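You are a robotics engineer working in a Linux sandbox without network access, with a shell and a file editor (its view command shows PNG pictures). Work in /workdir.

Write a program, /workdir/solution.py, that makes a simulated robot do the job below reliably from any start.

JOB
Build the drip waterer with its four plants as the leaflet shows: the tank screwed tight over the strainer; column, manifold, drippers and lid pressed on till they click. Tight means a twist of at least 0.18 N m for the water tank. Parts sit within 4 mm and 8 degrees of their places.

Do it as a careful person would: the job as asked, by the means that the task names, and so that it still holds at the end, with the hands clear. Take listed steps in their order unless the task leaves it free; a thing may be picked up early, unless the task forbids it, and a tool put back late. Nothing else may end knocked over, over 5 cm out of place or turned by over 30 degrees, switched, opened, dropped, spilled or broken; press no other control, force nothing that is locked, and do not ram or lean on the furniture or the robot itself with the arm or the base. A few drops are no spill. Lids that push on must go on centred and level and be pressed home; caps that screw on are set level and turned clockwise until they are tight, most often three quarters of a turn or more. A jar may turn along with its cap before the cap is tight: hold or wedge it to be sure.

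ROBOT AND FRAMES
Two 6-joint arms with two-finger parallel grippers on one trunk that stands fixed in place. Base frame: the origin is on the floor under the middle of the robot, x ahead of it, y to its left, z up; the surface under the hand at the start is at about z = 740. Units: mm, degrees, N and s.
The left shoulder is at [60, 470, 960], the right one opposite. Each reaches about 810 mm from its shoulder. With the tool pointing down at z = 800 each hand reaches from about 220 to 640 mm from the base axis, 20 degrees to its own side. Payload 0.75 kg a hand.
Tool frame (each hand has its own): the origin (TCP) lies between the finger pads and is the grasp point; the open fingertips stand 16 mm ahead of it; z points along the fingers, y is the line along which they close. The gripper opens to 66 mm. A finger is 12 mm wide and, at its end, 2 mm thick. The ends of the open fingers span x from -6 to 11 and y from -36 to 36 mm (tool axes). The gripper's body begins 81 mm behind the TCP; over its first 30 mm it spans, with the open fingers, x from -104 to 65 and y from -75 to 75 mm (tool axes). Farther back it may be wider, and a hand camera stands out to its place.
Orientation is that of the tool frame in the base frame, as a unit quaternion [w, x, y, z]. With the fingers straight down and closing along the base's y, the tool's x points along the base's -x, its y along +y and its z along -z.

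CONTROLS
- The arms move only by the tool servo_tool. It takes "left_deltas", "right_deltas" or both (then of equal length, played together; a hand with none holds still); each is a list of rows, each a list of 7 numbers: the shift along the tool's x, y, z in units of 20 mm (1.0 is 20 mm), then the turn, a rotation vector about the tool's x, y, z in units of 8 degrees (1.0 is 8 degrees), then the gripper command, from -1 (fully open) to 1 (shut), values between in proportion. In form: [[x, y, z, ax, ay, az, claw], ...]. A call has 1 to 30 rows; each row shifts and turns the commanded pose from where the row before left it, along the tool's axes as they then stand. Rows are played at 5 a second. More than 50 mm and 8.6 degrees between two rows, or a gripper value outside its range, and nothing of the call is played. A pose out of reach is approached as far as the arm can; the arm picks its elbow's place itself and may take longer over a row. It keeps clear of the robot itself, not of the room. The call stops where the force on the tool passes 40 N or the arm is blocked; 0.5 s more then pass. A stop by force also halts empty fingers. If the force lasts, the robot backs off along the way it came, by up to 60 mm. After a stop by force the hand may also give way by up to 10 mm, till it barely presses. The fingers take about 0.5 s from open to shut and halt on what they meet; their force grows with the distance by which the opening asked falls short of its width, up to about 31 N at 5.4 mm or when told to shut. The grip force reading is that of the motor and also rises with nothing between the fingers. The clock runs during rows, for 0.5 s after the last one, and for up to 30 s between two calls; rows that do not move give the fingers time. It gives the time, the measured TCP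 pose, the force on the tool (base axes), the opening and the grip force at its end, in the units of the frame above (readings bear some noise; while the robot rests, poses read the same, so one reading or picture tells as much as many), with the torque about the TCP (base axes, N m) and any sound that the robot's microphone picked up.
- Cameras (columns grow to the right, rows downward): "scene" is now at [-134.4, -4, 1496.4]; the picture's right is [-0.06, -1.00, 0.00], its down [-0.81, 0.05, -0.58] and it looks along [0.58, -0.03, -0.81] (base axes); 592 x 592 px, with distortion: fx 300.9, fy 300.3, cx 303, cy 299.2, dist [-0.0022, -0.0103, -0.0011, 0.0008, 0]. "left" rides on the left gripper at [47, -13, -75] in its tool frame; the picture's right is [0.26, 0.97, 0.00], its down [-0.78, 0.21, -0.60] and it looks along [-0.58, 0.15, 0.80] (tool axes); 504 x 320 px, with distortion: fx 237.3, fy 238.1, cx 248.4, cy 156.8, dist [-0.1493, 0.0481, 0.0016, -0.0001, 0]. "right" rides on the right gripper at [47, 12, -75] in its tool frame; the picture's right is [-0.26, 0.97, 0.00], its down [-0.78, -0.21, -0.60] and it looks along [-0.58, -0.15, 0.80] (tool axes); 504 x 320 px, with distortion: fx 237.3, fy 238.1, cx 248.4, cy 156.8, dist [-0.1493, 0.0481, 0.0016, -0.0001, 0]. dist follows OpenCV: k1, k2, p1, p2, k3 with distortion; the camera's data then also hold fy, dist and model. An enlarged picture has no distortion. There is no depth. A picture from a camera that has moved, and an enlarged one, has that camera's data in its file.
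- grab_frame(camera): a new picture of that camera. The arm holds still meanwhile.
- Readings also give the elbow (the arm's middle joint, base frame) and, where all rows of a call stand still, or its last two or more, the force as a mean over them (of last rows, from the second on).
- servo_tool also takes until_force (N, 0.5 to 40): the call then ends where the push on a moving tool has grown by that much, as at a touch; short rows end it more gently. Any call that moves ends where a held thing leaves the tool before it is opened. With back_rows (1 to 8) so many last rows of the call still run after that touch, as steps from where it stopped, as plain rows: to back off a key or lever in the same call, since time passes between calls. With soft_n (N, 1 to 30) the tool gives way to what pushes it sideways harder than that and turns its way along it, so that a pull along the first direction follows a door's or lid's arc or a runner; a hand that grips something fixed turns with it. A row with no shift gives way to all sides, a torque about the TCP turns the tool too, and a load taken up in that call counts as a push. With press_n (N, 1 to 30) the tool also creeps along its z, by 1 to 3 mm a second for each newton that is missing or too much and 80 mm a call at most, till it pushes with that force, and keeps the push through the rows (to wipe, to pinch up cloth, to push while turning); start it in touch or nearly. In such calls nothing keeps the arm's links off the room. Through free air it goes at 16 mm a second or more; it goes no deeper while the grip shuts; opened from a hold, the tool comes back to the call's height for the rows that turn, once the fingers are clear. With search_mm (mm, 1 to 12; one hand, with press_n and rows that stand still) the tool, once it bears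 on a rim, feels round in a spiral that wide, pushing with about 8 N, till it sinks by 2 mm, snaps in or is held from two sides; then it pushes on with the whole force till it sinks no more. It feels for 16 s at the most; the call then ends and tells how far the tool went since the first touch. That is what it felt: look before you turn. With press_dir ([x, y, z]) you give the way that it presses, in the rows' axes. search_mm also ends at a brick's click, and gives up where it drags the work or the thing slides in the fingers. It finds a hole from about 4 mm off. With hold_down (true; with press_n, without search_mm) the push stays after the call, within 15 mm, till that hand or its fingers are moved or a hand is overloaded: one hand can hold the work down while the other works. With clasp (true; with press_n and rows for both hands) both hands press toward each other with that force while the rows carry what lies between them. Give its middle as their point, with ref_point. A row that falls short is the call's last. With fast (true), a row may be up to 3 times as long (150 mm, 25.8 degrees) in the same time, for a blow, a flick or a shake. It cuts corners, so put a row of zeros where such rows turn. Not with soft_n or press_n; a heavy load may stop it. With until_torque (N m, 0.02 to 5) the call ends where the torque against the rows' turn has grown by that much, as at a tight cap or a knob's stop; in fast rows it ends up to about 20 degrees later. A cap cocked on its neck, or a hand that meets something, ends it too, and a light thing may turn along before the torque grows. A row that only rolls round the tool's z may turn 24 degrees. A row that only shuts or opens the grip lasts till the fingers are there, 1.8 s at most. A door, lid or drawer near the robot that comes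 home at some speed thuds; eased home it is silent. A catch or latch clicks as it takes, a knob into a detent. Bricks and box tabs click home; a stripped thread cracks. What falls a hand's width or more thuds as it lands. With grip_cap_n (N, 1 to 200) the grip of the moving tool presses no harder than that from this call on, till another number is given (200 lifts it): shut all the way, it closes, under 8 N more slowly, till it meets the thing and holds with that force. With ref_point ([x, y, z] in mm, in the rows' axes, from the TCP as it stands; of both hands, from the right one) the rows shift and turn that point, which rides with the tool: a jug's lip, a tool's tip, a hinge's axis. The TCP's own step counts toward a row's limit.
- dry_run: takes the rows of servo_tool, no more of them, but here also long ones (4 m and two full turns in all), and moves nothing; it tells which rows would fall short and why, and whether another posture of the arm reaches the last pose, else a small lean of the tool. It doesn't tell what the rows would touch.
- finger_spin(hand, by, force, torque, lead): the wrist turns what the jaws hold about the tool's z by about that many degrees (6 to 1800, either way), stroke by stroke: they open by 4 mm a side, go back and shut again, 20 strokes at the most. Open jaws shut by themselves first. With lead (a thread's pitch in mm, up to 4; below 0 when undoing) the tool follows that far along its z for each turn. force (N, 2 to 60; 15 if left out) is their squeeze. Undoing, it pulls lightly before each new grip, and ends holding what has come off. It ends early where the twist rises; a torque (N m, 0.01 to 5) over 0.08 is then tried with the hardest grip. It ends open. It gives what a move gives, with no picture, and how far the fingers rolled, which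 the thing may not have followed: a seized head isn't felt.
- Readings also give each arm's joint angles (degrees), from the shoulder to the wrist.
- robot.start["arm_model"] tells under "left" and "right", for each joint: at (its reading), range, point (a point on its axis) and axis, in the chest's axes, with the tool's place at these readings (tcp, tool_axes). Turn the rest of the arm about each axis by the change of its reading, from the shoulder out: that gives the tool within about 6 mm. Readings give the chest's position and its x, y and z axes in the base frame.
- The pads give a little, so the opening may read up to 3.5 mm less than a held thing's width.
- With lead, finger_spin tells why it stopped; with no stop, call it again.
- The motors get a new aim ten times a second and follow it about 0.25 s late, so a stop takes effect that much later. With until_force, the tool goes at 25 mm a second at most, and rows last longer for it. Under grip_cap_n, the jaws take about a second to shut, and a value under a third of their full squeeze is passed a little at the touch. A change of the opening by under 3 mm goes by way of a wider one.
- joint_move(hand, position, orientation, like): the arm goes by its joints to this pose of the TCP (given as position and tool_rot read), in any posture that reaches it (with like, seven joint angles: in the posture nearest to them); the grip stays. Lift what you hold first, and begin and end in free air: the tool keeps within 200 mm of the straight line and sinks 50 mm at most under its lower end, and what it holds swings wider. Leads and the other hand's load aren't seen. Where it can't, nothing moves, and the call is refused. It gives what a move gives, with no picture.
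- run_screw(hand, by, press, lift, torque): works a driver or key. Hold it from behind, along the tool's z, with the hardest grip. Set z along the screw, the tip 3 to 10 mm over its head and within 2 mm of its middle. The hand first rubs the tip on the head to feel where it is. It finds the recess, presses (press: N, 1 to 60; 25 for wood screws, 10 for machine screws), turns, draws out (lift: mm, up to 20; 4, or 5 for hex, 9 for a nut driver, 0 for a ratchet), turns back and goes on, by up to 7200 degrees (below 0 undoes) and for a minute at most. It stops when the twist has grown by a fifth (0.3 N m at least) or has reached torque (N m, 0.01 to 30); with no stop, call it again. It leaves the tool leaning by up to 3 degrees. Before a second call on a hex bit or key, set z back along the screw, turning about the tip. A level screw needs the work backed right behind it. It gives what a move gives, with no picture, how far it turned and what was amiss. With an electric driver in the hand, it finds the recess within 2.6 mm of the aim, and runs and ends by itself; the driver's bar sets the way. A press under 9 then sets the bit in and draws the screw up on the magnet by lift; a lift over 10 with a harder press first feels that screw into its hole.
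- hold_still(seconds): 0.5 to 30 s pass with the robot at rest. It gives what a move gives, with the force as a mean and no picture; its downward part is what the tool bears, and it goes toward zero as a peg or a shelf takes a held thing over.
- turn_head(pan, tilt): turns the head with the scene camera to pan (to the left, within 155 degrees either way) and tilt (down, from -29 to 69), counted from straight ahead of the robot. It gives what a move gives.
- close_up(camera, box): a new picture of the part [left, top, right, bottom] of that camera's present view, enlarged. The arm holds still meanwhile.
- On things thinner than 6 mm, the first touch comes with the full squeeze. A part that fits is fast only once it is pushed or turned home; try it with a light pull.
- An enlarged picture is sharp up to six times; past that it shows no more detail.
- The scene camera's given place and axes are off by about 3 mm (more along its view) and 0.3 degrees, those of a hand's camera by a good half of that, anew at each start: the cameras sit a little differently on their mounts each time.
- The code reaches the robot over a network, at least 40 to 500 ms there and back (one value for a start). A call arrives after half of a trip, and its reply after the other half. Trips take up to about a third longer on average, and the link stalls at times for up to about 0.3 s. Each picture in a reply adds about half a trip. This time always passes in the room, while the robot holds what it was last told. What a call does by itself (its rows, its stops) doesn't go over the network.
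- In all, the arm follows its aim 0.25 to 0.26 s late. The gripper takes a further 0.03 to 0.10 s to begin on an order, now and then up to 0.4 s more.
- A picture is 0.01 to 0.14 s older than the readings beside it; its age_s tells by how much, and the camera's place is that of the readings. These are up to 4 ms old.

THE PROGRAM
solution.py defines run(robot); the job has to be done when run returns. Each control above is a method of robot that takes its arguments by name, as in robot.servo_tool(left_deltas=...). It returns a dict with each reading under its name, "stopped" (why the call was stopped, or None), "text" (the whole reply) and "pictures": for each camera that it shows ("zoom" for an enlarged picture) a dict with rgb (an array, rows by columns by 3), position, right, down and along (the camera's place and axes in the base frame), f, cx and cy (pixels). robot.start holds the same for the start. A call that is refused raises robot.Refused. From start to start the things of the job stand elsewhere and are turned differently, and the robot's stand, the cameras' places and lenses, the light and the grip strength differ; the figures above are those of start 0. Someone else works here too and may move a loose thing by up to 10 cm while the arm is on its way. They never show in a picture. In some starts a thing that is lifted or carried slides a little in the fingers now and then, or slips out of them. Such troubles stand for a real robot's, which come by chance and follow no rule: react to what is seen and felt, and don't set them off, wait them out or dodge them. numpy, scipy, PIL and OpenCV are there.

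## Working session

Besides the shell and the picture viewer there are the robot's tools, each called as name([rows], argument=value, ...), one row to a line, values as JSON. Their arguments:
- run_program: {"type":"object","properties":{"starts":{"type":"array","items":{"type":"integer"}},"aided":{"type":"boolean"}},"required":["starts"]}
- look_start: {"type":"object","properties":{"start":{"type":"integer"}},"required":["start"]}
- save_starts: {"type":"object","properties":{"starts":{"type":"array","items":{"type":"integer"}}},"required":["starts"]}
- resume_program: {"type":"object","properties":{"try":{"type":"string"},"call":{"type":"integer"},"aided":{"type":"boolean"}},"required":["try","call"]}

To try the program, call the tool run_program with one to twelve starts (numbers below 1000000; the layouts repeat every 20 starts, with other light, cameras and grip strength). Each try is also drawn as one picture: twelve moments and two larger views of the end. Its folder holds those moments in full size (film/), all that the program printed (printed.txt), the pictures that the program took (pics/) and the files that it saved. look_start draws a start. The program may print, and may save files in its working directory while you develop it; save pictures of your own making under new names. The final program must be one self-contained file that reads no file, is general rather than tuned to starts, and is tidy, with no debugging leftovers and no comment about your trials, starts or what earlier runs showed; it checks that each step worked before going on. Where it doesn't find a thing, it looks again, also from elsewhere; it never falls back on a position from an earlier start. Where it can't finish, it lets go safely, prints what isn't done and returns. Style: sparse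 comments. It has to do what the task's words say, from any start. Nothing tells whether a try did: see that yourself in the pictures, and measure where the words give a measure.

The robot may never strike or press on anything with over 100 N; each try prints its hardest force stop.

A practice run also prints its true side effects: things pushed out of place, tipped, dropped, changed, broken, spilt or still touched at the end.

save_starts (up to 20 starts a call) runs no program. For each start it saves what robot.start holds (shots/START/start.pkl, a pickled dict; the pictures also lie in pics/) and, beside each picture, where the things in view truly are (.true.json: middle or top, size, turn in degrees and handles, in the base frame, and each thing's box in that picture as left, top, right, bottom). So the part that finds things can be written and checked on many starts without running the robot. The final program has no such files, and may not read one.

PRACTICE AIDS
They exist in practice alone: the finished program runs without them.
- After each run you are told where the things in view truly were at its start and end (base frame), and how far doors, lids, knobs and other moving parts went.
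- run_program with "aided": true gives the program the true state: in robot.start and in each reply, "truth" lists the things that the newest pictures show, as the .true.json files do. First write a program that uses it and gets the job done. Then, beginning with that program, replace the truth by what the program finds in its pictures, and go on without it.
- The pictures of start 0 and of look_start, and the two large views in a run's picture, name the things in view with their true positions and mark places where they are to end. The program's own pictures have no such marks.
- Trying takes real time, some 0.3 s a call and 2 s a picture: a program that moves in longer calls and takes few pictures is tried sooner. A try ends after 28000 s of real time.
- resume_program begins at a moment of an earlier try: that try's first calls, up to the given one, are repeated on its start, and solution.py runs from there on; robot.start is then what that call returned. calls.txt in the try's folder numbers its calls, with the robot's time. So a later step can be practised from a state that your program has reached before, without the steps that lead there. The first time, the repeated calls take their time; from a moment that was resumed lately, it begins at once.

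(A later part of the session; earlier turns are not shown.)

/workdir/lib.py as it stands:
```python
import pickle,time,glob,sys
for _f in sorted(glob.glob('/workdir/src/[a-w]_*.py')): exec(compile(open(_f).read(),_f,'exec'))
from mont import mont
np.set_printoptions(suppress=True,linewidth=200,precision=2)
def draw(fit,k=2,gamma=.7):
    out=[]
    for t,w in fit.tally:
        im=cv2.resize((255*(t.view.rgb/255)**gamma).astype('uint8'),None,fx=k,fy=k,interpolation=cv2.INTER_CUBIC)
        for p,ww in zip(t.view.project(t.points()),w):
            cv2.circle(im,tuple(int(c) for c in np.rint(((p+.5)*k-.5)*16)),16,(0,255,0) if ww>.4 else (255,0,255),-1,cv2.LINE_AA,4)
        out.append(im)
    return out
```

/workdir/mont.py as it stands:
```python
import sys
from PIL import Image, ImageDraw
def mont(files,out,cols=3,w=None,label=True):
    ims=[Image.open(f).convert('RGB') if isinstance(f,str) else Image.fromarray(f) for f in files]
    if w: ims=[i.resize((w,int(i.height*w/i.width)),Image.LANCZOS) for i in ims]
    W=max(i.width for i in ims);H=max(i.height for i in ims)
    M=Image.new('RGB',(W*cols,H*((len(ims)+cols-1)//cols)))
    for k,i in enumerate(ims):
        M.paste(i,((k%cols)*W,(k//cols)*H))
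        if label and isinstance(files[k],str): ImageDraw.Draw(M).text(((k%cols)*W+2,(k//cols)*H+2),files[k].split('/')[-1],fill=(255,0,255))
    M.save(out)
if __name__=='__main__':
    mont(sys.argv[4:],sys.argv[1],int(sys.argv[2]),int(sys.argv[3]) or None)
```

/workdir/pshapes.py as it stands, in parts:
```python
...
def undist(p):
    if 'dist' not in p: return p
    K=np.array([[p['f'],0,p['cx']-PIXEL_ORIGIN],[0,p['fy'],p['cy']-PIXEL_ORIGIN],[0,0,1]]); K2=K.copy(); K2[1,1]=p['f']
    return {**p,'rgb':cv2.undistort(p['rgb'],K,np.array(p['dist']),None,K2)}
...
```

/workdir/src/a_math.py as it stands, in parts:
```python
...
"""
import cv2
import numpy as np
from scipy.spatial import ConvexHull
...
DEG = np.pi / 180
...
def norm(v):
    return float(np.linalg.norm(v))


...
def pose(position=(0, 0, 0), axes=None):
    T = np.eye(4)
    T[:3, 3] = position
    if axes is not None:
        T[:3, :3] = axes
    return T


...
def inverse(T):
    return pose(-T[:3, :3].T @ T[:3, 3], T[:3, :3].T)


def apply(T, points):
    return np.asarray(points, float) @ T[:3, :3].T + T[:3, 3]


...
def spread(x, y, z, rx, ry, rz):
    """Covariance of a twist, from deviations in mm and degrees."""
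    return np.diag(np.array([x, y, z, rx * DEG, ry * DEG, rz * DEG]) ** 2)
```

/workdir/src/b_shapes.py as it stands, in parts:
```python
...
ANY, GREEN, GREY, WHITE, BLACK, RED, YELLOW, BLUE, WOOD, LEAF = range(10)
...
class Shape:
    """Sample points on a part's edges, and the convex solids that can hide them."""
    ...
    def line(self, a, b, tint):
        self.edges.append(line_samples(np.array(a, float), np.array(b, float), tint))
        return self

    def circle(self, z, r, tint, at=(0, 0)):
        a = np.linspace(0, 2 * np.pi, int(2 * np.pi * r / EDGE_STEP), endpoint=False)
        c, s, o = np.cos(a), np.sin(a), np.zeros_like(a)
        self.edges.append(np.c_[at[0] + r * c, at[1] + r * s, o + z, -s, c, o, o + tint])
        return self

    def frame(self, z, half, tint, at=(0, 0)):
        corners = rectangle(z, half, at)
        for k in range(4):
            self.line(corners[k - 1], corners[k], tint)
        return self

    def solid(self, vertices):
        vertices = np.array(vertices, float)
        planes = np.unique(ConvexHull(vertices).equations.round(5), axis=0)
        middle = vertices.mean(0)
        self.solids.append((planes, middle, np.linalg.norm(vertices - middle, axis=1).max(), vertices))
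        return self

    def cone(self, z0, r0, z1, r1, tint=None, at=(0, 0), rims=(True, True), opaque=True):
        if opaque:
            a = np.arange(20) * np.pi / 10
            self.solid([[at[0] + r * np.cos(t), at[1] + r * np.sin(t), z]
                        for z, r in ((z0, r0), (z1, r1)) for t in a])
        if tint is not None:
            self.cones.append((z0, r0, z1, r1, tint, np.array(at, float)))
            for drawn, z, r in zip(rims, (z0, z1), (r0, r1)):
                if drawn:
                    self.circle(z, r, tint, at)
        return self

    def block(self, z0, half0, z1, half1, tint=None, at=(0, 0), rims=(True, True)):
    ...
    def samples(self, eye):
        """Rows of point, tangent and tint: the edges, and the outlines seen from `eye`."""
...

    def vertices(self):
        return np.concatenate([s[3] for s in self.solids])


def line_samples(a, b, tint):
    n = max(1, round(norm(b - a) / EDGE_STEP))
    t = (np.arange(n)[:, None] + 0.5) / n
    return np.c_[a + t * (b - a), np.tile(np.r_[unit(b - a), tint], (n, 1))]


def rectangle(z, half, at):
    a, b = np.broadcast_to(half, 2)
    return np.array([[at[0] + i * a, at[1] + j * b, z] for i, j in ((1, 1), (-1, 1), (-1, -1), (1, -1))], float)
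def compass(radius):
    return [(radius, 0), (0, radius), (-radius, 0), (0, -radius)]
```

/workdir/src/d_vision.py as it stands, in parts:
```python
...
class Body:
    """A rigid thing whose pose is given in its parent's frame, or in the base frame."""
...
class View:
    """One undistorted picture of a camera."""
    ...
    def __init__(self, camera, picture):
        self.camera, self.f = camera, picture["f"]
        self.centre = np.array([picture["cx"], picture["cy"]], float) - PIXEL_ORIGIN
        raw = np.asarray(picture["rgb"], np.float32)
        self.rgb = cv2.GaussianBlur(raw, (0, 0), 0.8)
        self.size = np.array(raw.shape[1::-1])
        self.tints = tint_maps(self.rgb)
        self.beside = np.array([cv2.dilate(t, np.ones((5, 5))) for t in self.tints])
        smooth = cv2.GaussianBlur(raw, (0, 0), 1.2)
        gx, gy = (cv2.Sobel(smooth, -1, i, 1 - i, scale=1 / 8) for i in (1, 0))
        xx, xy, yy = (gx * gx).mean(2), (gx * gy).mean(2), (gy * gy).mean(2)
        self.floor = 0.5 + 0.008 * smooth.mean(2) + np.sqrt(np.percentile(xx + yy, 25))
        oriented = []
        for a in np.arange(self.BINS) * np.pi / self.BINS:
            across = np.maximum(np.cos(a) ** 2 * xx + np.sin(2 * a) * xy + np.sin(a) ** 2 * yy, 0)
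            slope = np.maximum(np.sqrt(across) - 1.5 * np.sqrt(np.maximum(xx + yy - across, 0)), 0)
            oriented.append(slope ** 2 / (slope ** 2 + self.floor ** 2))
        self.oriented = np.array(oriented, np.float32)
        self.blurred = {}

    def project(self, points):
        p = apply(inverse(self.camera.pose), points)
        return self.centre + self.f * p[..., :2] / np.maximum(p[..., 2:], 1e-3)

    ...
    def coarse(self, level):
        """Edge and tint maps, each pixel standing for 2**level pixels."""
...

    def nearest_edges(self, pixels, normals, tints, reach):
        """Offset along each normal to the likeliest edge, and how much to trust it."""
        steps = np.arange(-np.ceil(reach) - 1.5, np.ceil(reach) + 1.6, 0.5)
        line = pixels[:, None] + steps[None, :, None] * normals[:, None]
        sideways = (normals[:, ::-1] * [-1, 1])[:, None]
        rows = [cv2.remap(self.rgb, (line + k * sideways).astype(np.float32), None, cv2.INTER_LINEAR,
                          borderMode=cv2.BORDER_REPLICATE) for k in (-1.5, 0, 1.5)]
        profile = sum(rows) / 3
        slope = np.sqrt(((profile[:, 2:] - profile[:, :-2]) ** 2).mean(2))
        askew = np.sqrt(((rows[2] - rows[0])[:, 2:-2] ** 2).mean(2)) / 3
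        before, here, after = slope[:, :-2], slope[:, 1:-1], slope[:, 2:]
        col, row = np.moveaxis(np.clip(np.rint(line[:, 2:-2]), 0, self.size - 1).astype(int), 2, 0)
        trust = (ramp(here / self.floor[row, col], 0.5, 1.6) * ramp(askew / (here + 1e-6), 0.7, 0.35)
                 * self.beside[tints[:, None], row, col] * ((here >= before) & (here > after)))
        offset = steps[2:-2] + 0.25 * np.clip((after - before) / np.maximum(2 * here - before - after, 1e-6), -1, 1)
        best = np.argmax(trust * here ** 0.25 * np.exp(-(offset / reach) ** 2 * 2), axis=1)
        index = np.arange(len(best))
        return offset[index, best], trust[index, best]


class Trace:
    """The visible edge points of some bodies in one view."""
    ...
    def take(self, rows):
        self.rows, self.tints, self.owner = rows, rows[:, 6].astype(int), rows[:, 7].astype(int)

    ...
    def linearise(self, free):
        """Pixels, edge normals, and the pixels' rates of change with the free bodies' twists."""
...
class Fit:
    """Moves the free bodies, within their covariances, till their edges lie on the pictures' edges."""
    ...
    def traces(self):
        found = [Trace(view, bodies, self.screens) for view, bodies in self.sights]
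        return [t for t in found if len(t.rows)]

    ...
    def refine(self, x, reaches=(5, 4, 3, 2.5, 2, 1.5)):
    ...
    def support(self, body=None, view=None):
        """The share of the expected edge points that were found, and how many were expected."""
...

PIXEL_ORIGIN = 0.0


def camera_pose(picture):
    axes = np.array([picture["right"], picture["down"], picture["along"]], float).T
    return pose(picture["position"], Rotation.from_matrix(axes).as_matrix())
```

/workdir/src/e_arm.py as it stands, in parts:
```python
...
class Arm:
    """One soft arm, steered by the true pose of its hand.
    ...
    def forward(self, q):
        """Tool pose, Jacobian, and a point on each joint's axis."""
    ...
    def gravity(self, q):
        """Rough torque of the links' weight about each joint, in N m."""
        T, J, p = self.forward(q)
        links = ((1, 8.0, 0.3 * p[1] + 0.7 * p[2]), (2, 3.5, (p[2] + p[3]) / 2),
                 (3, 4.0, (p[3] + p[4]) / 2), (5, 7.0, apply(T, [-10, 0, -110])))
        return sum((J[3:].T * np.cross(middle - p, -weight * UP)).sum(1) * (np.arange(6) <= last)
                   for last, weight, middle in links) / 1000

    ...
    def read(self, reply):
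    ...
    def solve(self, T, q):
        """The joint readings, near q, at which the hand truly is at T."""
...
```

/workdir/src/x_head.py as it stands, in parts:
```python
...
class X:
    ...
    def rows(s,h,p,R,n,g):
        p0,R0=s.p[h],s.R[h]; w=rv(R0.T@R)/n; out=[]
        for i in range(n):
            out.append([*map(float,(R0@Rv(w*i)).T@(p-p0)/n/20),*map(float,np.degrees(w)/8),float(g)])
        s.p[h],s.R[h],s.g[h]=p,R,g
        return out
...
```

View /workdir/v/a.png

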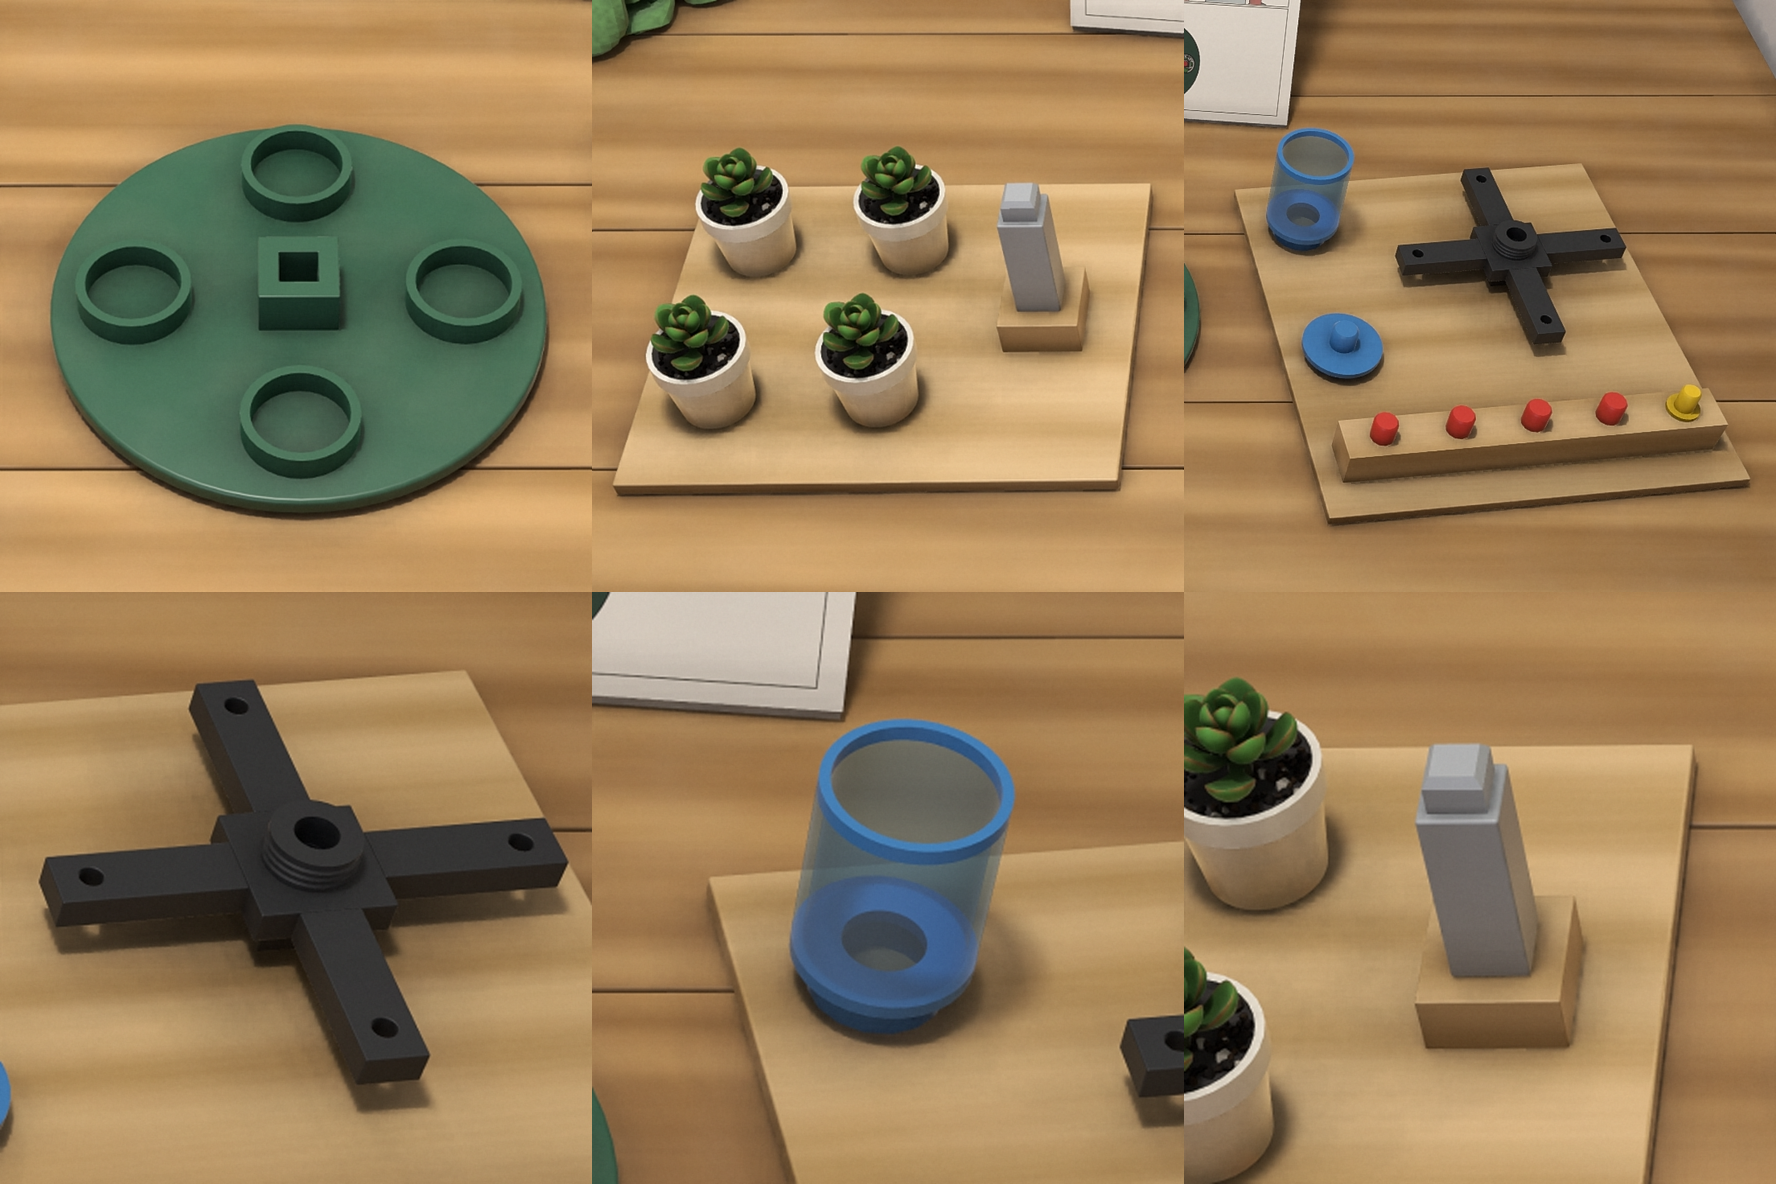

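```bash
cd /workdir && cat > t4.py <<'E'
from pshapes import *
ims=[]
for s,h in [(0,'right'),(3,'left'),(5,'right'),(8,'left')]:
    st=pickle.load(open(f'shots/{s}/start.pkl','rb'))
    q=st[h+'_tool_rot']; T=pose(st[h+'_position'],Rotation.from_quat([*q[1:],q[0]]).as_matrix())
    p=undist(st['pictures'][h]); cam=Body('c',None,inverse(T)@camera_pose(p)); v=View(cam,p)
    print(cam.local[:3].round(3).tolist(),p['f'],p['cx'],p['cy'])
    k=3; im=cv2.resize((255*(p['rgb']/255)**.5).astype('uint8'),None,fx=k,fy=k,interpolation=cv2.INTER_CUBIC)
    for sd in (-1,1):
        for P in [(-2.5,33,16),(9,33,16),(21,33,-35),(-16,33,-18),(9,35,16),(21,48,-35)]:
            u=v.project(np.array(P)*[1,sd,1]); cv2.circle(im,tuple(int(c) for c in (u+.5)*k),3,(255,0,255),-1)
    ims.append(im[200:900])
mont(ims,'v/a.png',2,900)
E
python t4.py
```

```text
[[-0.256, -0.775, -0.578, 47.707], [0.967, -0.206, -0.151, 12.845], [-0.002, -0.598, 0.802, -75.699]] 237.3 248.4 156.8
[[0.257, -0.776, -0.576, 47.031], [0.966, 0.206, 0.154, -12.333], [-0.001, -0.596, 0.803, -75.946]] 237.3 248.4 156.8
[[-0.254, -0.776, -0.577, 46.655], [0.967, -0.204, -0.151, 12.793], [-0.0, -0.596, 0.803, -75.726]] 237.3 248.4 156.8
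[[0.259, -0.776, -0.575, 47.485], [0.966, 0.207, 0.155, -12.432], [-0.002, -0.596, 0.803, -76.15]] 237.3 248.4 156.8
```

View /workdir/v/a.png

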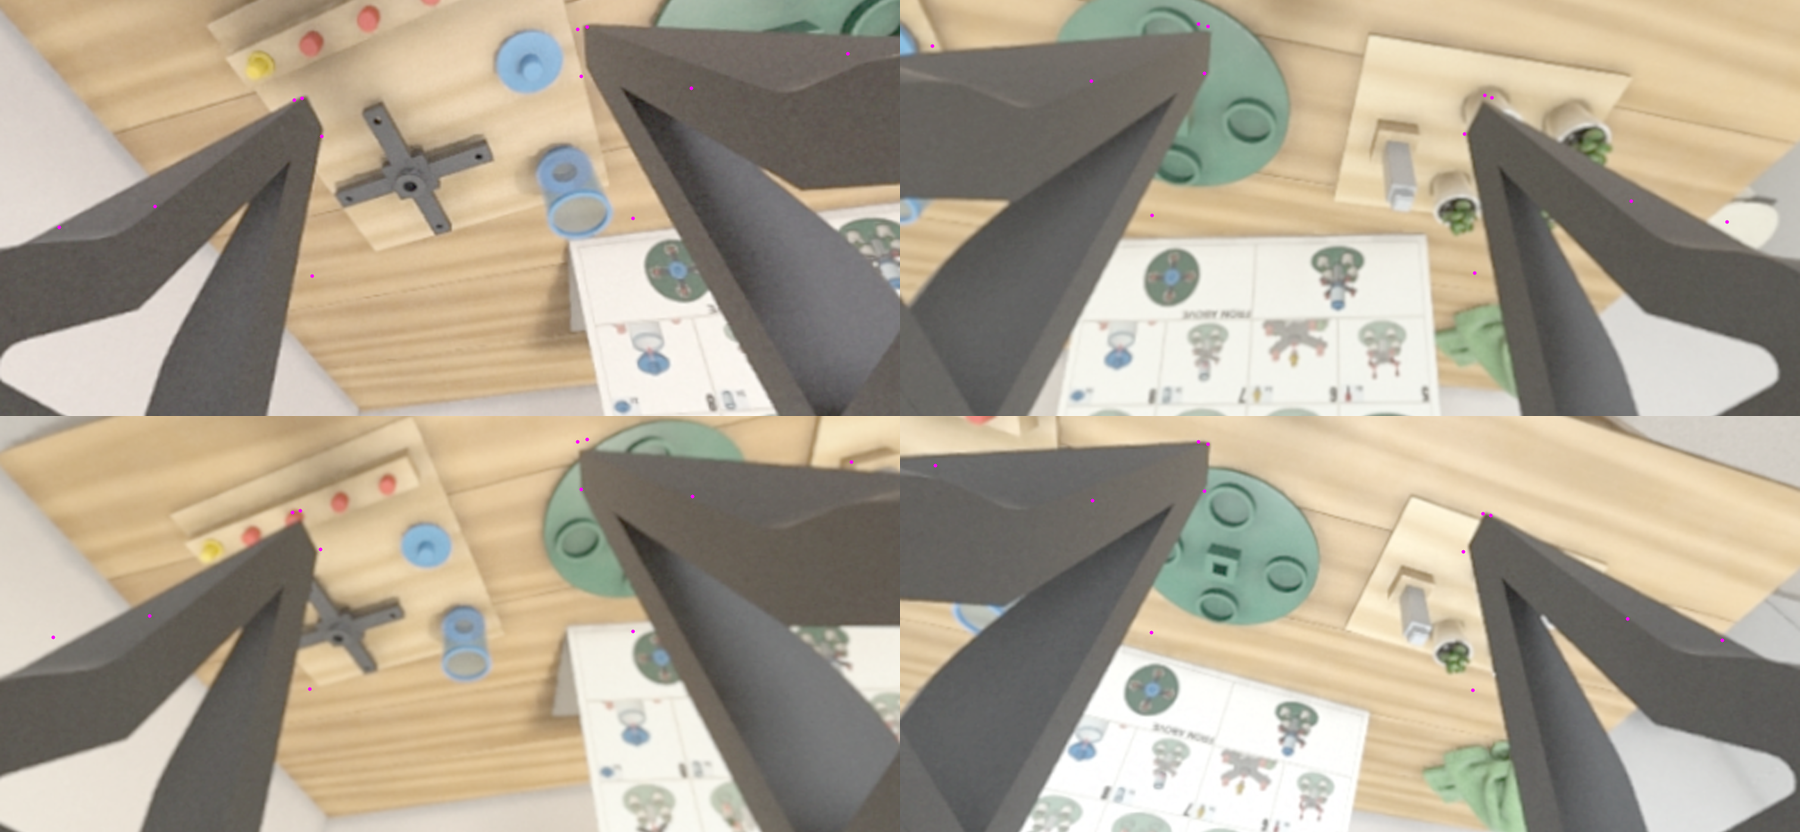

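```bash
cd /workdir && cat > dims.py <<'E'
"""generic dimension fitter: SH name->shape fn using P(); body.name keyed"""
from lib import *
from scipy.spatial import cKDTree
PAR={}; SH={}; USED={}
_cur=[None]
def P(n,v=None):
    if _cur[0]: USED.setdefault(_cur[0],set()).add(n)
    return PAR.setdefault(n,v)
def reg(name,fn):
    SH[name]=fn; _cur[0]=name; fn(); _cur[0]=None
def undist(p):
    if 'dist' not in p: return p
    K=np.array([[p['f'],0,p['cx']],[0,p['fy'],p['cy']],[0,0,1]]); K2=K.copy(); K2[1,1]=p['f']
    return {**p,'rgb':cv2.undistort(p['rgb'],K,np.array(p['dist']),None,K2)}
def dim_system(fits,reach=4):
    names=list(PAR); n=len(names); A=np.zeros((n,n)); b=np.zeros(n); pert={}
    eye=np.array([100.,30,50])
    for nm,fn in SH.items():
        s0=fn().samples(eye)
        for i,k in enumerate(names):
            if k not in USED[nm]: continue
            for eps in (1e-5,-1e-5):
                v=PAR[k]; PAR[k]=v+eps; sh=fn(); PAR[k]=v
                if len(sh.samples(eye))==len(s0): pert.setdefault(nm,[]).append((i,eps,sh)); break
    for f in fits:
        m=f.root.shape[1]; H=np.zeros((m+n,m+n)); g=np.zeros(m+n); H[:m,:m]=np.eye(m); g[:m]=-f.x
        for t in f.traces():
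            px,nr,rate=t.linearise(f.free); off,tr=t.view.nearest_edges(px,nr,t.tints,reach); w=tr*np.maximum(1-(off/(reach+.5))**2,0)**2
            J=np.zeros((len(px),m+n)); J[:,:m]=np.einsum('ni,nij->nj',nr,rate)@f.root
            for k,body in enumerate(t.bodies):
                sel=np.flatnonzero(t.owner==k)
                if not len(sel) or body.name not in pert: continue
                e=apply(inverse(body.pose),t.view.camera.at); s0=body.shape.samples(e); idx=cKDTree(s0[:,:6]).query(t.rows[sel,:6])[1]
                for i,eps,sh in pert[body.name]:
                    s1=sh.samples(e)
                    if len(s1)==len(s0): J[sel,m+i]=((t.view.project(apply(body.pose,s1[idx,:3]))-t.view.project(apply(body.pose,s0[idx,:3])))*nr[sel]).sum(1)/eps
            H+=J.T@(J*w[:,None]); g+=J.T@(w*off)
        X=np.linalg.solve(H[:m,:m],np.c_[H[:m,m:],g[:m]]); A+=H[m:,m:]-H[m:,:m]@X[:,:-1]; b+=g[m:]-H[m:,:m]@X[:,-1]
    A+=np.eye(n)*2
    d=np.linalg.solve(A,b); sd=np.sqrt(np.diag(np.linalg.inv(A)))
    for k,x in zip(names,d): PAR[k]+=float(x)
    return dict(zip(names,sd))
def iterate(fits,n=4,reach=4):
    for it in range(n):
        sd=dim_system(fits,reach if it<n-1 else 2.5)
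        new={k:fn() for k,fn in SH.items()}
        for f in fits:
            for v,bs in f.sights:
                for b in bs:
                    if b.name in new: b.shape=new[b.name]
            f.refine(f.x,(3,2))
    print(' '.join(f'{k}={PAR[k]:.2f}'+('?' if sd[k]>.15 else '') for k in sorted(PAR)))
E
cat > t4.py <<'E'
from dims import *
def fingers(gap=66):
    s=Shape()
    for sd in (-1,1):
        y=gap/2; zt=P('zt',16)
        a,b=[P('xa',-2.5),sd*y,zt],[P('xb',9),sd*y,zt]
        s.line(a,b,BLACK).line(a,[P('xc',-15),sd*y,-30],BLACK).line([P('xb'),sd*(y+P('t0',1)),zt],[P('xd',18),sd*(y+P('t1',12)),-20],BLACK)
    return s
reg('f',fingers)
fits=[]
for s in range(20):
  for h in ['left','right']:
    st=pickle.load(open(f'shots/{s}/start.pkl','rb'))
    q=st[h+'_tool_rot']; T=pose(st[h+'_position'],Rotation.from_quat([*q[1:],q[0]]).as_matrix())
    p=undist(st['pictures'][h]); cam=Body('c',None,inverse(T)@camera_pose(p)); v=View(cam,p)
    f=Fit([(v,[Body('f',fingers())])],{cam:spread(1.3,1.3,1.3,.15,.15,.15)}); v.blurred={}; v.oriented=v.tints=None; fits.append(f)
iterate(fits,8,6)
X=np.array([f.root@f.x for f in fits]); print(X.mean(0),X.std(0),X[::2].mean(0),X[1::2].mean(0)); print(np.round([f.support()[0] for f in fits],2))
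print(np.mean([f.free[0].at for f in fits[::2]],0),np.std([f.free[0].at for f in fits[::2]],0))
mont([draw(f,2)[0][120:] for f in fits[:4]],'v/a.png',2,700)
E
python t4.py
```

```text
t0=-3.42? t1=8.47? xa=-1.02? xb=10.27? xc=-9.01? xd=18.39? zt=15.58?
[-0.   -0.12  0.12 -0.   -0.    0.  ] [1.35 1.36 1.4  0.   0.   0.  ] [ 0.33  0.75  0.13  0.   -0.   -0.  ] [-0.34 -0.99  0.11 -0.   -0.    0.  ]
[0.74 0.79 0.76 0.74 0.74 0.76 0.71 0.74 0.68 0.78 0.74 0.7  0.71 0.75 0.77 0.63 0.76 0.74 0.57 0.67 0.76 0.73 0.71 0.66 0.73 0.74 0.73 0.69 0.73 0.76 0.69 0.76 0.73 0.79 0.75 0.74 0.75 0.76 0.69
 0.78]
[ 47.38 -11.85 -75.81] [1.14 0.83 1.63]
```

```bash
cd /workdir && sed -i "s/P('t0',1)/0.5/; s/P('xd',18)/18/; s/\[P('xb'),sd/[P('xe',10),sd/" t4.py && python t4.py
```

```text
t1=8.46? xa=-1.38 xb=9.00? xc=-9.43 xe=8.82 zt=15.57?
[-0.36 -0.12  0.09 -0.   -0.    0.  ] [1.35 1.36 1.38 0.   0.   0.  ] [-0.04  0.74  0.13  0.   -0.   -0.  ] [-0.69 -0.98  0.05 -0.   -0.    0.  ]
[0.79 0.84 0.81 0.77 0.78 0.8  0.75 0.78 0.74 0.79 0.79 0.75 0.75 0.78 0.77 0.66 0.79 0.77 0.61 0.71 0.79 0.76 0.74 0.64 0.76 0.76 0.76 0.71 0.76 0.79 0.71 0.78 0.76 0.82 0.79 0.78 0.79 0.8  0.7
 0.82]
[ 47.   -11.87 -75.81] [1.14 0.84 1.58]
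```

View /workdir/v/a.png

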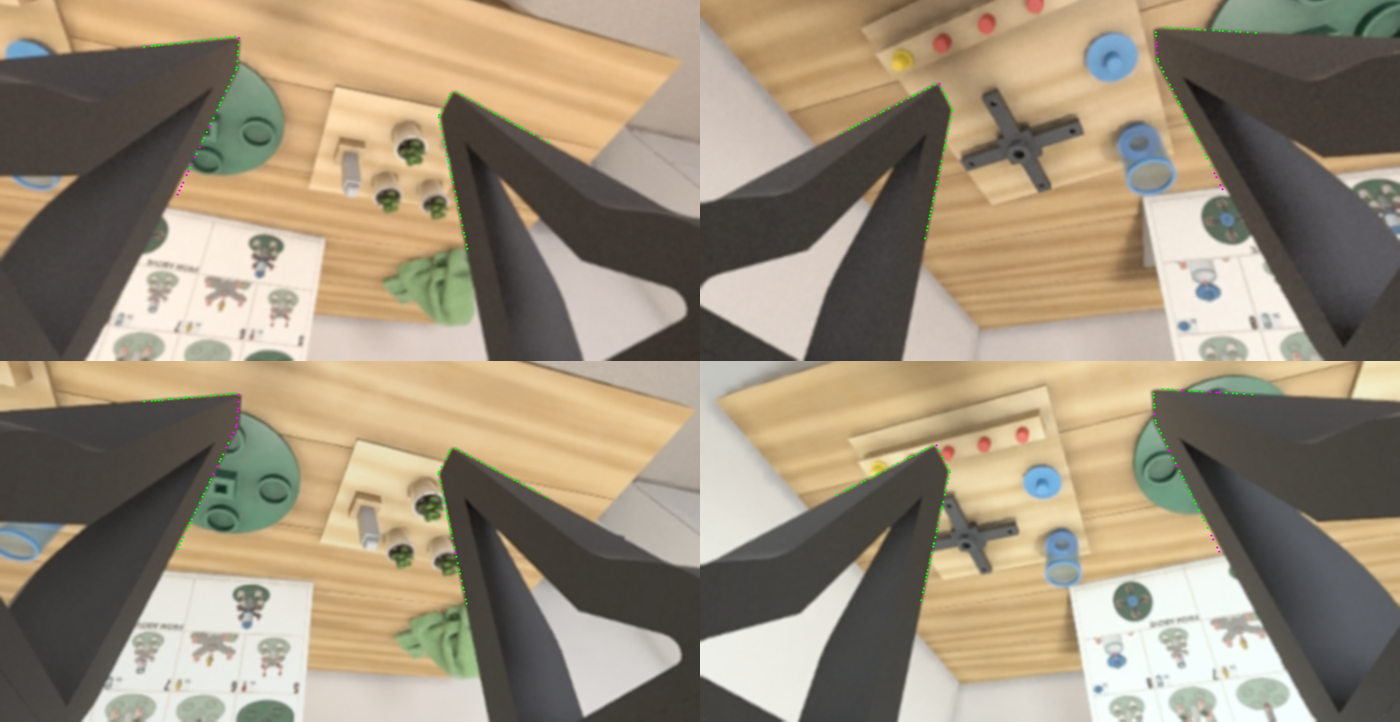

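```bash
cd /workdir && cat > t5.py <<'E'
from lib import *
class R: pass
log,mark=pickle.load(open('runs/007_start1/log.pkl','rb'))
j=R(); j.robot=R(); j.robot.start=pickle.load(open('shots/1/start.pkl','rb'))
a=Arm(j,'right'); D=[];Tq=[]
print(a.limits/DEG); print(a.axes, a.zero/DEG)
for r,cmd,qs in log[1:]:
    a.read(r); qc=a.solve(cmd[1],a.q); J=a.forward(a.q)[1]
    D.append((a.q-qc)/DEG); Tq.append(J.T@np.r_[a.force/1000,a.torque])
D=np.array(D);Tq=np.array(Tq)
for k in range(6):
    n=mark if k in(3,5) else mark+12
    p=np.polyfit(D[:n,k],Tq[:n,k],1); print(k,p,np.std(np.polyval(p,D[:n,k])-Tq[:n,k]),1/np.polyfit(Tq[:n,k],D[:n,k],1)[0])
print(np.c_[D,Tq][mark-2:mark+13]); print(log[mark][2][1]/DEG)
print(log[-3][0]['text'])
E
python t5.py
```

```text
[[-175. -104.    2. -175. -105. -175.]
 [ 175.   70.  178.  175.  126.  175.]]
[[ 0.    0.    1.  ]
 [-0.76  0.65  0.  ]
 [-0.76  0.65  0.  ]
 [ 0.65  0.76  0.07]
 [-0.76  0.65  0.  ]
 [-0.01 -0.01 -1.  ]] [49.62  2.78 83.    0.03 94.7  49.54]
0 [ 1.67 -0.02] 0.4554119205386473 10.19068004437973
1 [ 2.8  -1.87] 1.846172315955066 3.452702803414774
2 [7.16 1.75] 2.206398718151056 10.338941789142513
3 [ 0.03 -0.01] 0.06574258651341665 1.2501618672883106
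4 [ 2.12 -0.54] 1.4677402606610788 5.138871168850453
5 [0.03 0.01] 0.05211172532990478 0.7121680254026859
[[  0.03  -0.28   0.11  -0.36   0.51   0.26  -0.19  -0.26   3.47   0.08   1.11   0.07]
 [  0.02  -1.64  -0.52  -1.01  -0.2    0.89   0.18  -6.52  -4.     0.04  -1.35   0.04]
 [  0.04  -2.32  -0.89  -0.65  -0.89   0.52  -0.    -9.64  -5.83  -0.04  -2.49  -0.04]
 [  0.05  -3.02  -1.28  -0.33  -1.47   0.22  -0.   -11.94  -7.84   0.08  -3.65   0.08]
 [  0.06  -3.73  -1.69  -0.52  -1.98   0.3    0.19 -14.67 -10.98   0.1   -4.78   0.1 ]
 [  0.06  -2.77  -1.74   0.65  -1.73  -0.79  -0.08 -10.95  -9.27  -0.03  -4.3   -0.03]
 [  0.08  -3.76  -2.22   1.55  -1.74  -1.69  -0.18 -15.21 -14.03  -0.05  -5.45  -0.05]
 [  0.06  -3.75  -1.33   1.94  -1.52  -2.1    0.12 -12.97  -7.72   0.06  -3.65   0.06]
 [  0.05  -3.75  -1.88   1.59  -2.41  -1.8   -0.06 -14.62 -10.77   0.07  -4.92   0.07]
 [  0.09  -3.73  -1.57   2.42  -1.23  -2.66  -0.29 -15.68 -11.54   0.03  -4.39   0.03]
 [ -0.62  -3.76  -1.61   2.92  -2.05  -3.11  -1.01 -14.73  -9.32   0.05  -4.34   0.05]
 [  0.77  -3.76  -1.7    4.22  -1.81  -4.1    1.06 -14.09 -10.2   -0.05  -4.1   -0.04]
 [  0.07  -3.75  -1.72   3.22  -1.79  -3.77  -0.98 -15.55 -11.89  -0.05  -4.92  -0.05]
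 [  0.09  -3.76  -1.72   5.55  -1.79  -5.14   0.03 -14.33  -9.78   0.12  -4.42   0.12]
 [ -0.12   0.96   0.08   0.7   -0.17  -0.86   0.57   1.71   0.4   -0.02   0.09  -0.04]]
[ 54.45  41.15 100.02  -0.79  -1.12   0.41]
time: 263.1
left_position: [329.9, 479.9, 997.9]
left_tool_rot: [-0.002, 0.001, 1.0, -0.011]
left_force: [0.4, -0.3, -0.5]
left_torque: [0.0, -0.04, -0.03]
left_finger_gap: 66.1
left_grasp_force: 0.1
left_joint angles: [-3.0, -15.3, 0.0, 118.3, 1.2, 77.3, -3.4]
left_elbow: [39.0, 469.3, 1265.2]
right_position: [516.9, -6.9, 779.6]
right_tool_rot: [0.42, -0.006, 0.907, 0.004]
right_force: [4.6, 8.0, -3.5]
right_torque: [-0.44, -0.18, -0.58]
right_finger_gap: 34.0
right_grasp_force: 21.1
right_joint angles: [56.5, 60.6, 0.0, 58.6, -60.6, 46.3, 94.3]
right_elbow: [220.0, -228.1, 1055.1]
right joints allow a turn about the tool's z of: [80.0, -270.0]
chest position: [-0.1, -0.2, 960.0]
chest axes: [[1.0, 0.0, 0.0], [0.0, 1.0, 0.0], [0.0, 0.0, 1.0]]
head pan, tilt: [-4.3, 58.5]
```

```bash
cd /workdir && cat > t5.py <<'E'
from lib import *
from scipy.optimize import least_squares
class R: pass
log,mark=pickle.load(open('runs/007_start1/log.pkl','rb'))
j=R(); j.robot=R(); j.robot.start=pickle.load(open('shots/1/start.pkl','rb'))
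a=Arm(j,'right'); D=[];W=[];Js=[];G=[]
for r,cmd,qs in log[1:]:
    a.read(r); qc=a.solve(cmd[1],a.q); J=a.forward(a.q)[1].copy(); J[:3]/=1000
    D.append((a.q-qc)/DEG); W.append(np.r_[a.force,a.torque]); Js.append(J); G.append(a.gravity(a.q))
D,W,Js,G=map(np.array,(D,W,Js,G))
D0=D.copy(); s=slice(mark-3,mark+13); D[s,3]=D[s,5]=(D0[s,3]+D0[s,5])/2
def pred(p):
    tau=D*p[:6]+G*p[7]; S=np.diag([1,1,1,p[8],p[8],p[8]])
    return np.array([S@S@J@np.linalg.solve(J.T@S@S@J+p[6]**2*np.eye(6),t) for J,t in zip(Js,tau)])
w=np.array([1,1,1,8,8,8])
o=least_squares(lambda p:((pred(p)-W)*w).ravel(),[2,4,5,.8,1.5,.3,.05,0,1],loss='soft_l1')
print(o.x.round(3)); res=pred(o.x)-W; print(np.median(abs(res),0)*1.48, res.std(0),W.std(0))
print(np.c_[D,W,res][mark-2:])
E
python t5.py
```

```text
[ 2.55  3.24  3.8   2.59  6.92  1.79 -0.   -0.26 -0.  ]
[5.83 6.22 3.09 0.34 0.33 0.03] [4.93 5.33 2.67 0.27 0.25 0.11] [7.94 8.35 6.4  0.28 0.26 0.11]
[[  0.03  -0.28   0.11  -0.05   0.51  -0.05  -7.9  -11.4    4.7    0.35  -0.21  -0.07   2.48   4.07   3.73  -0.42   0.25   0.08]
 [  0.02  -1.64  -0.52  -0.06  -0.2   -0.06   0.77   1.73  11.8   -0.35   0.28  -0.03  -3.64  -5.57   2.85   0.35  -0.29   0.04]
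 [  0.04  -2.32  -0.89  -0.06  -0.89  -0.06   0.64   0.8   16.5    0.16  -0.15   0.03  -0.38  -0.11  -0.01  -0.08   0.09  -0.02]
 [  0.05  -3.02  -1.28  -0.06  -1.47  -0.06   1.5    2.25  18.97   0.69  -0.41  -0.05   1.44   2.27  -0.17  -0.55   0.3    0.06]
 [  0.06  -3.73  -1.69  -0.11  -1.98  -0.11   4.71   7.48  22.01   0.52  -0.32  -0.1    0.75   0.65  -0.77  -0.33   0.17   0.11]
 [  0.06  -2.77  -1.74  -0.07  -1.73  -0.07   5.77   7.77  14.4    0.78  -0.59   0.02   2.75   4.44  -0.54  -0.62   0.46  -0.01]
 [  0.08  -3.76  -2.22  -0.07  -1.74  -0.07  12.08  16.23  20.47  -0.24   0.13   0.04  -4.06  -4.65  -0.51   0.38  -0.25  -0.03]
 [  0.06  -3.75  -1.33  -0.08  -1.52  -0.08  -0.32   0.15  21.63   0.74  -0.52  -0.07   1.2    1.23   2.71  -0.6    0.4    0.08]
 [  0.05  -3.75  -1.88  -0.11  -2.41  -0.11   4.29   6.17  21.7    0.8   -0.6   -0.11   4.84   6.6   -2.61  -0.57   0.4    0.12]
 [  0.09  -3.73  -1.57  -0.12  -1.23  -0.12   6.48   8.19  25.1   -0.32   0.29   0.    -5.38  -6.28  -1.     0.41  -0.38   0.01]
 [ -0.62  -3.76  -1.61  -0.1   -2.05  -0.1    2.55   0.77  23.99   0.72  -0.57  -0.1    5.37   4.85  -2.38  -0.53   0.4    0.11]
 [  0.77  -3.76  -1.7    0.06  -1.81   0.06   3.24   7.52  22.23   0.09   0.     0.09  -0.89   1.16  -0.31   0.08  -0.14  -0.11]
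 [  0.07  -3.75  -1.72  -0.28  -1.79  -0.28   7.84   7.87  23.55   0.15  -0.15   0.03  -2.73  -1.13  -1.67  -0.01  -0.02  -0.  ]
 [  0.09  -3.76  -1.72   0.2   -1.79   0.2    2.55   4.05  22.48   0.7   -0.44  -0.12   2.26   2.92  -0.59  -0.52   0.32   0.09]
 [ -0.12   0.96   0.08  -0.08  -0.17  -0.08   0.6    2.5   -3.7    0.    -0.04   0.03   3.33   1.97  -0.12   0.01   0.02  -0.02]
 [  0.1    0.48  -0.07  -0.17   0.19   0.21  -8.5   -5.4   -0.3    0.1   -0.01  -0.06   6.77   4.42   2.35  -0.11   0.02   0.08]
 [  0.09   0.47  -0.05  -0.3    0.26   0.33  -0.97  -0.83  -0.44   0.05   0.13   0.03  -2.04  -1.42   2.87  -0.07  -0.12  -0.  ]
 [ -0.1    0.4    0.32   0.15  -0.1    0.03  -9.3  -13.6    2.5    0.06  -0.09   0.15   8.6   12.77  -1.16  -0.03   0.11  -0.14]
 [  0.21   0.42  -0.     0.66  -0.35  -0.43  -8.58 -12.72   0.99   0.48  -0.13   0.6   12.19  18.38  -2.33  -0.43   0.19  -0.59]
 [ -0.53   0.81   0.07   0.18   0.03   0.04  -6.04 -15.    -0.05   0.41   0.02   0.67   9.24  15.33  -0.82  -0.4   -0.01  -0.69]
 [ -1.06   0.82  -0.12   0.62   0.1   -0.43  -4.96 -17.14  -0.83   0.48  -0.16   0.55  10.21  16.78  -0.11  -0.46   0.2   -0.59]
 [ -1.54   0.86  -0.24   0.77   0.25  -0.52  -2.86 -17.97  -0.27   0.58   0.19   0.5    8.86  15.64  -0.12  -0.56  -0.15  -0.56]
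 [ -1.88   0.88  -0.2    0.53   0.51  -0.12   4.23  -7.67  -1.71  -0.04   0.13  -0.27  -0.45   0.83   3.27   0.05  -0.11   0.18]
 [ -2.25   0.88  -0.1    0.13   0.52   0.35   8.86  -3.74  -2.44   0.3    0.08  -0.06  -3.73  -4.03   3.97  -0.29  -0.08  -0.02]
 [ -0.08   0.78   0.17   0.16  -0.1    0.03   4.6    8.    -3.5   -0.44  -0.18  -0.58  -2.38  -5.97   2.17   0.46   0.19   0.58]
 [ -0.09   0.76   0.14   0.51  -0.12  -0.37  -2.73  -4.84  -1.33   0.25  -0.04   0.37   4.8    6.94  -0.02  -0.23   0.08  -0.37]
 [ -0.12   0.62   0.28   0.33  -0.51  -0.41   7.4   10.4    0.5   -0.11   0.21  -0.06  -2.21  -4.62  -3.     0.18  -0.22   0.08]]
```

```bash
cd /workdir
python - <<'E'
import re
s=open('src/b_shapes.py').read()
s=s.replace('''    def vertices(self):
        return np.concatenate([s[3] for s in self.solids])
''','''    def vertices(self):
        return np.concatenate([s[3] for s in self.solids])

    @cached_property
    def cloud(self):
        """Points all over the solids' faces."""
        rng, points = np.random.default_rng(0), [self.vertices()] + [e[::4, :3] for e in self.edges]
        for *_, vertices in self.solids:
            for a, b, c in vertices[ConvexHull(vertices).simplices]:
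                points.append(rng.dirichlet([1, 1, 1], round(norm(np.cross(b - a, c - a)) / 60)) @ [a, b, c])
        return np.concatenate(points)
''')
open('src/b_shapes.py','w').write(s)
s=open('src/a_math.py').read()
s=s.replace('import cv2\n','from dataclasses import dataclass\nfrom functools import cached_property, lru_cache\nfrom itertools import combinations\n\nimport cv2\n')
open('src/a_math.py','w').write(s)
s=open('src/d_vision.py').read()
s=s.replace(' - PIXEL_ORIGIN','').replace('PIXEL_ORIGIN = 0.0\n\n\n','')
s=s.replace('''    def nearest_edges(self''','''    def scan(self, shape, T, shifts):
        """How well the shape fits the picture at each shift of the pose T."""
        trace = Trace(self, [Body("", shape, T)], [])
        trace.take(trace.rows[::len(trace.rows) // 90 + 1])
        points = trace.points()
        along = self.project(trace.points(0.1)) - self.project(points)
        bins = np.rint(np.arctan2(along[:, 0], -along[:, 1]) * self.BINS / np.pi).astype(int) % self.BINS
        back = inverse(self.camera.pose)
        p = (apply(back, points) + (shifts @ back[:3, :3].T)[:, None]).astype(np.float32)
        edges, tints = self.coarse(1)
        col, row = (((self.centre[k] + self.f * p[..., k] / p[..., 2]) / 2 + 0.5).astype(np.int32) for k in (0, 1))
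        inside = (col >= 0) & (row >= 0) & (col < edges.shape[2]) & (row < edges.shape[1])
        col, row = col * inside, row * inside
        return ((0.2 + edges[bins, row, col]) * tints[trace.tints, row, col] * inside).sum(1) / max(len(bins), 1)

    def nearest_edges(self''')
open('src/d_vision.py','w').write(s)
E
cat > src/c_parts.py <<'E'
def base_shape():
    s = Shape().cone(0, 106, 11.5, 105.3, GREEN, rims=(False, True))
    s.block(12, 17, 34, 17, GREEN).frame(34, 8.1, GREEN)
    for at in compass(70):
        s.cone(12, 24.4, 24, 24.4, GREEN, at).circle(24, 20.2, GREEN, at)
    return s


def column_shape():
    s = Shape().block(0, 6, 3, 8, GREY).block(3, 8, 18, 8, GREY, rims=(False, False))
    s.block(18, 10.9, 79.7, 10.9, GREY)
    return s.block(79.7, 8, 89, 8, GREY).block(89, 8, 92, 6, GREY, rims=(False, True))


def pot_shape():
    s = Shape().cone(0, 17.1, 32, 21.6, ANY, rims=(True, False)).cone(32, 23, 41.8, 23, WHITE)
    return s.circle(41.8, 20.3, WHITE).cone(44, 19, 68, 17)


def manifold_shape():
    s = Shape().block(0, 13.8, 15, 13.8, BLACK, rims=(True, False)).block(15, 21.8, 26.7, 21.8, BLACK)
    for at in compass(51):
        half = (30.8, 9.9) if at[0] else (9.9, 30.8)
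        s.block(15.2, half, 26.7, half, BLACK, at)
    for at in compass(70):
        s.circle(26.7, 3.8, BLACK, at)
    return s.cone(26.7, 15.2, 38, 15.2, BLACK, rims=(False, True)).circle(38, 6.8, BLACK)


def dripper_shape():
    s = Shape().cone(0, 1, 8, 3.2, BLACK, rims=(False, False)).cone(8, 3.2, 26, 3.2, BLACK, rims=(False, False))
    return s.cone(26, 7.2, 42, 7.2, RED)


def strainer_shape():
    s = Shape().cone(0, 4, 4, 6, ANY, rims=(True, False)).cone(4, 6, 16.7, 6, ANY, rims=(False, False))
    return s.cone(16.7, 10.4, 19.4, 10.4, YELLOW).cone(19.4, 5.7, 35.8, 5.7, YELLOW)


def tank_shape():
    s = Shape().cone(0, 20.3, 13.5, 20.3, BLUE, rims=(True, False)).cone(13.5, 27, 18, 27, BLUE)
    s.circle(18, 12.3, BLUE).circle(80, 23.7, BLUE)
    s.cone(75, 27, 80, 27, BLUE, opaque=False)
    return s.cone(18, 26.9, 75, 26.9, ANY, rims=(False, False), opaque=False)


def lid_shape():
    s = Shape().cone(0, 20, 10, 23.5, BLUE, rims=(True, False))
    return s.cone(10, 27.5, 12.5, 27.5, BLUE).cone(12.5, 8.5, 28.2, 8.5, BLUE)


def pot_board_shape():
    return Shape().block(0, (99.8, 119.8), 8.7, (99.8, 119.8), WOOD).block(8.7, 19.8, 28.5, 19.8, WOOD, (0, -75))


def parts_board_shape():
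    s = Shape().block(0, (149.8, 139.8), 8.7, (149.8, 139.8), WOOD)
    return s.block(8.7, (14.8, 124.8), 36.8, (14.8, 124.8), WOOD, (-110, 0))


def finger_outline(gap):
    s = Shape()
    for side in (-1, 1):
        y = side * gap / 2
        s.line([-1.2, y, 15.6], [9.2, y, 15.6], BLACK).line([-1.2, y, 15.6], [-9.2, y, -30], BLACK)
        s.line([9.0, y + side * 0.5, 15.6], [18.2, y + side * 8.5, -20], BLACK)
    return s


@lru_cache(None)
def hand_shape(side, gap):
    s = Shape()
    for sign in (-1, 1):
        for sections in (((16, (-1.5, 9.3), 1), (-35, (-16, 22), 13)), ((-35, (-16, 22), 13), (-81, (-30, 27), 22))):
            s.solid([[x, sign * (gap / 2 + y), z] for z, xs, thick in sections for x in xs for y in (0, thick)])
    s.block(-111, (33, 75), -81, (33, 75)).block(-230, 30, -111, 30)
    s.block(-140, (40, 22), -90, (40, 22), at=(-66, 0))
    return s.block(-97, (17, 12), -80, (17, 12), at=(48, -14 if side == "left" else 14))


@dataclass(frozen=True, eq=False)
class Kind:
    """Sizes are in the part's own frame, whose origin is the middle of its foot."""

    name: str
    shape: Shape
    places: list         # on the base
    seat: float          # height of the foot when it is home
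    stored: float        # height of the foot on its board
    depth: float         # from first entering to home
    width: float         # between the fingers
    grip: float          # height of the grasp
    pinch: tuple         # the point of the tool that holds it there
    leans: tuple
    top: float
    square: bool = False


MIDDLE, PADS, TIPS = [(0, 0)], (2, 0, 3), (6, 0, 12)
COLUMN = Kind("column", column_shape(), MIDDLE, 16, 10.8, 18, 22, 62, PADS, (45, 50, 55, 60), 92, True)
POT = Kind("pot", pot_shape(), compass(70), 12, 8.7, 12, 46, 37, (3, 0, 6), (45, 50, 55, 60), 68)
MANIFOLD = Kind("manifold", manifold_shape(), MIDDLE, 96, 8.7, 12, 30, 34, TIPS, (35, 40, 45), 38, True)
DRIPPER = Kind("dripper", dripper_shape(), compass(70), 96.7, 10.9, 26, 14.4, 34, TIPS, (35, 40, 45, 50), 42)
STRAINER = Kind("strainer", strainer_shape(), MIDDLE, 117.3, 20.1, 17, 11.4, 27.5, TIPS, (35, 40, 45), 36)
TANK = Kind("tank", tank_shape(), MIDDLE, 124, 8.7, 10, 54, 50, PADS, (35, 40), 80)
LID = Kind("lid", lid_shape(), MIDDLE, 194, 8.7, 10, 17, 20.5, TIPS, (35, 40, 45), 28)
KINDS = (COLUMN, POT, MANIFOLD, DRIPPER, STRAINER, TANK, LID)
BOARDS = (
    (pot_board_shape(), [(COLUMN, (0, -75))] + [(POT, (x, y)) for x in (-50, 50) for y in (0, 80)]),
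    (parts_board_shape(), [(DRIPPER, (-110, y)) for y in (-50, 0, 50, 100)]
     + [(STRAINER, (-110, -100)), (LID, (-20, 100)), (TANK, (100, 100)), (MANIFOLD, (45, -40))]))


E
python - <<'E'
s=open('/workdir/src/b_shapes.py').read()
s=s.replace('''    def solid(self, vertices):''','''    def solid(self, vertices, opaque=True):''')
s=s.replace('''        self.solids.append((planes, middle, np.linalg.norm(vertices - middle, axis=1).max(), vertices))
''','''        radius = np.linalg.norm(vertices - middle, axis=1).max() if opaque else -np.inf
        self.solids.append((planes, middle, radius, vertices))
''')
s=s.replace('''        if opaque:
            a = np.arange(20) * np.pi / 10
            self.solid([[at[0] + r * np.cos(t), at[1] + r * np.sin(t), z]
                        for z, r in ((z0, r0), (z1, r1)) for t in a])
''','''        self.solid([[at[0] + r * np.cos(t), at[1] + r * np.sin(t), z]
                    for z, r in ((z0, r0), (z1, r1)) for t in np.arange(20) * np.pi / 10], opaque)
''')
open('/workdir/src/b_shapes.py','w').write(s)
E
```

```text
(no output)
```

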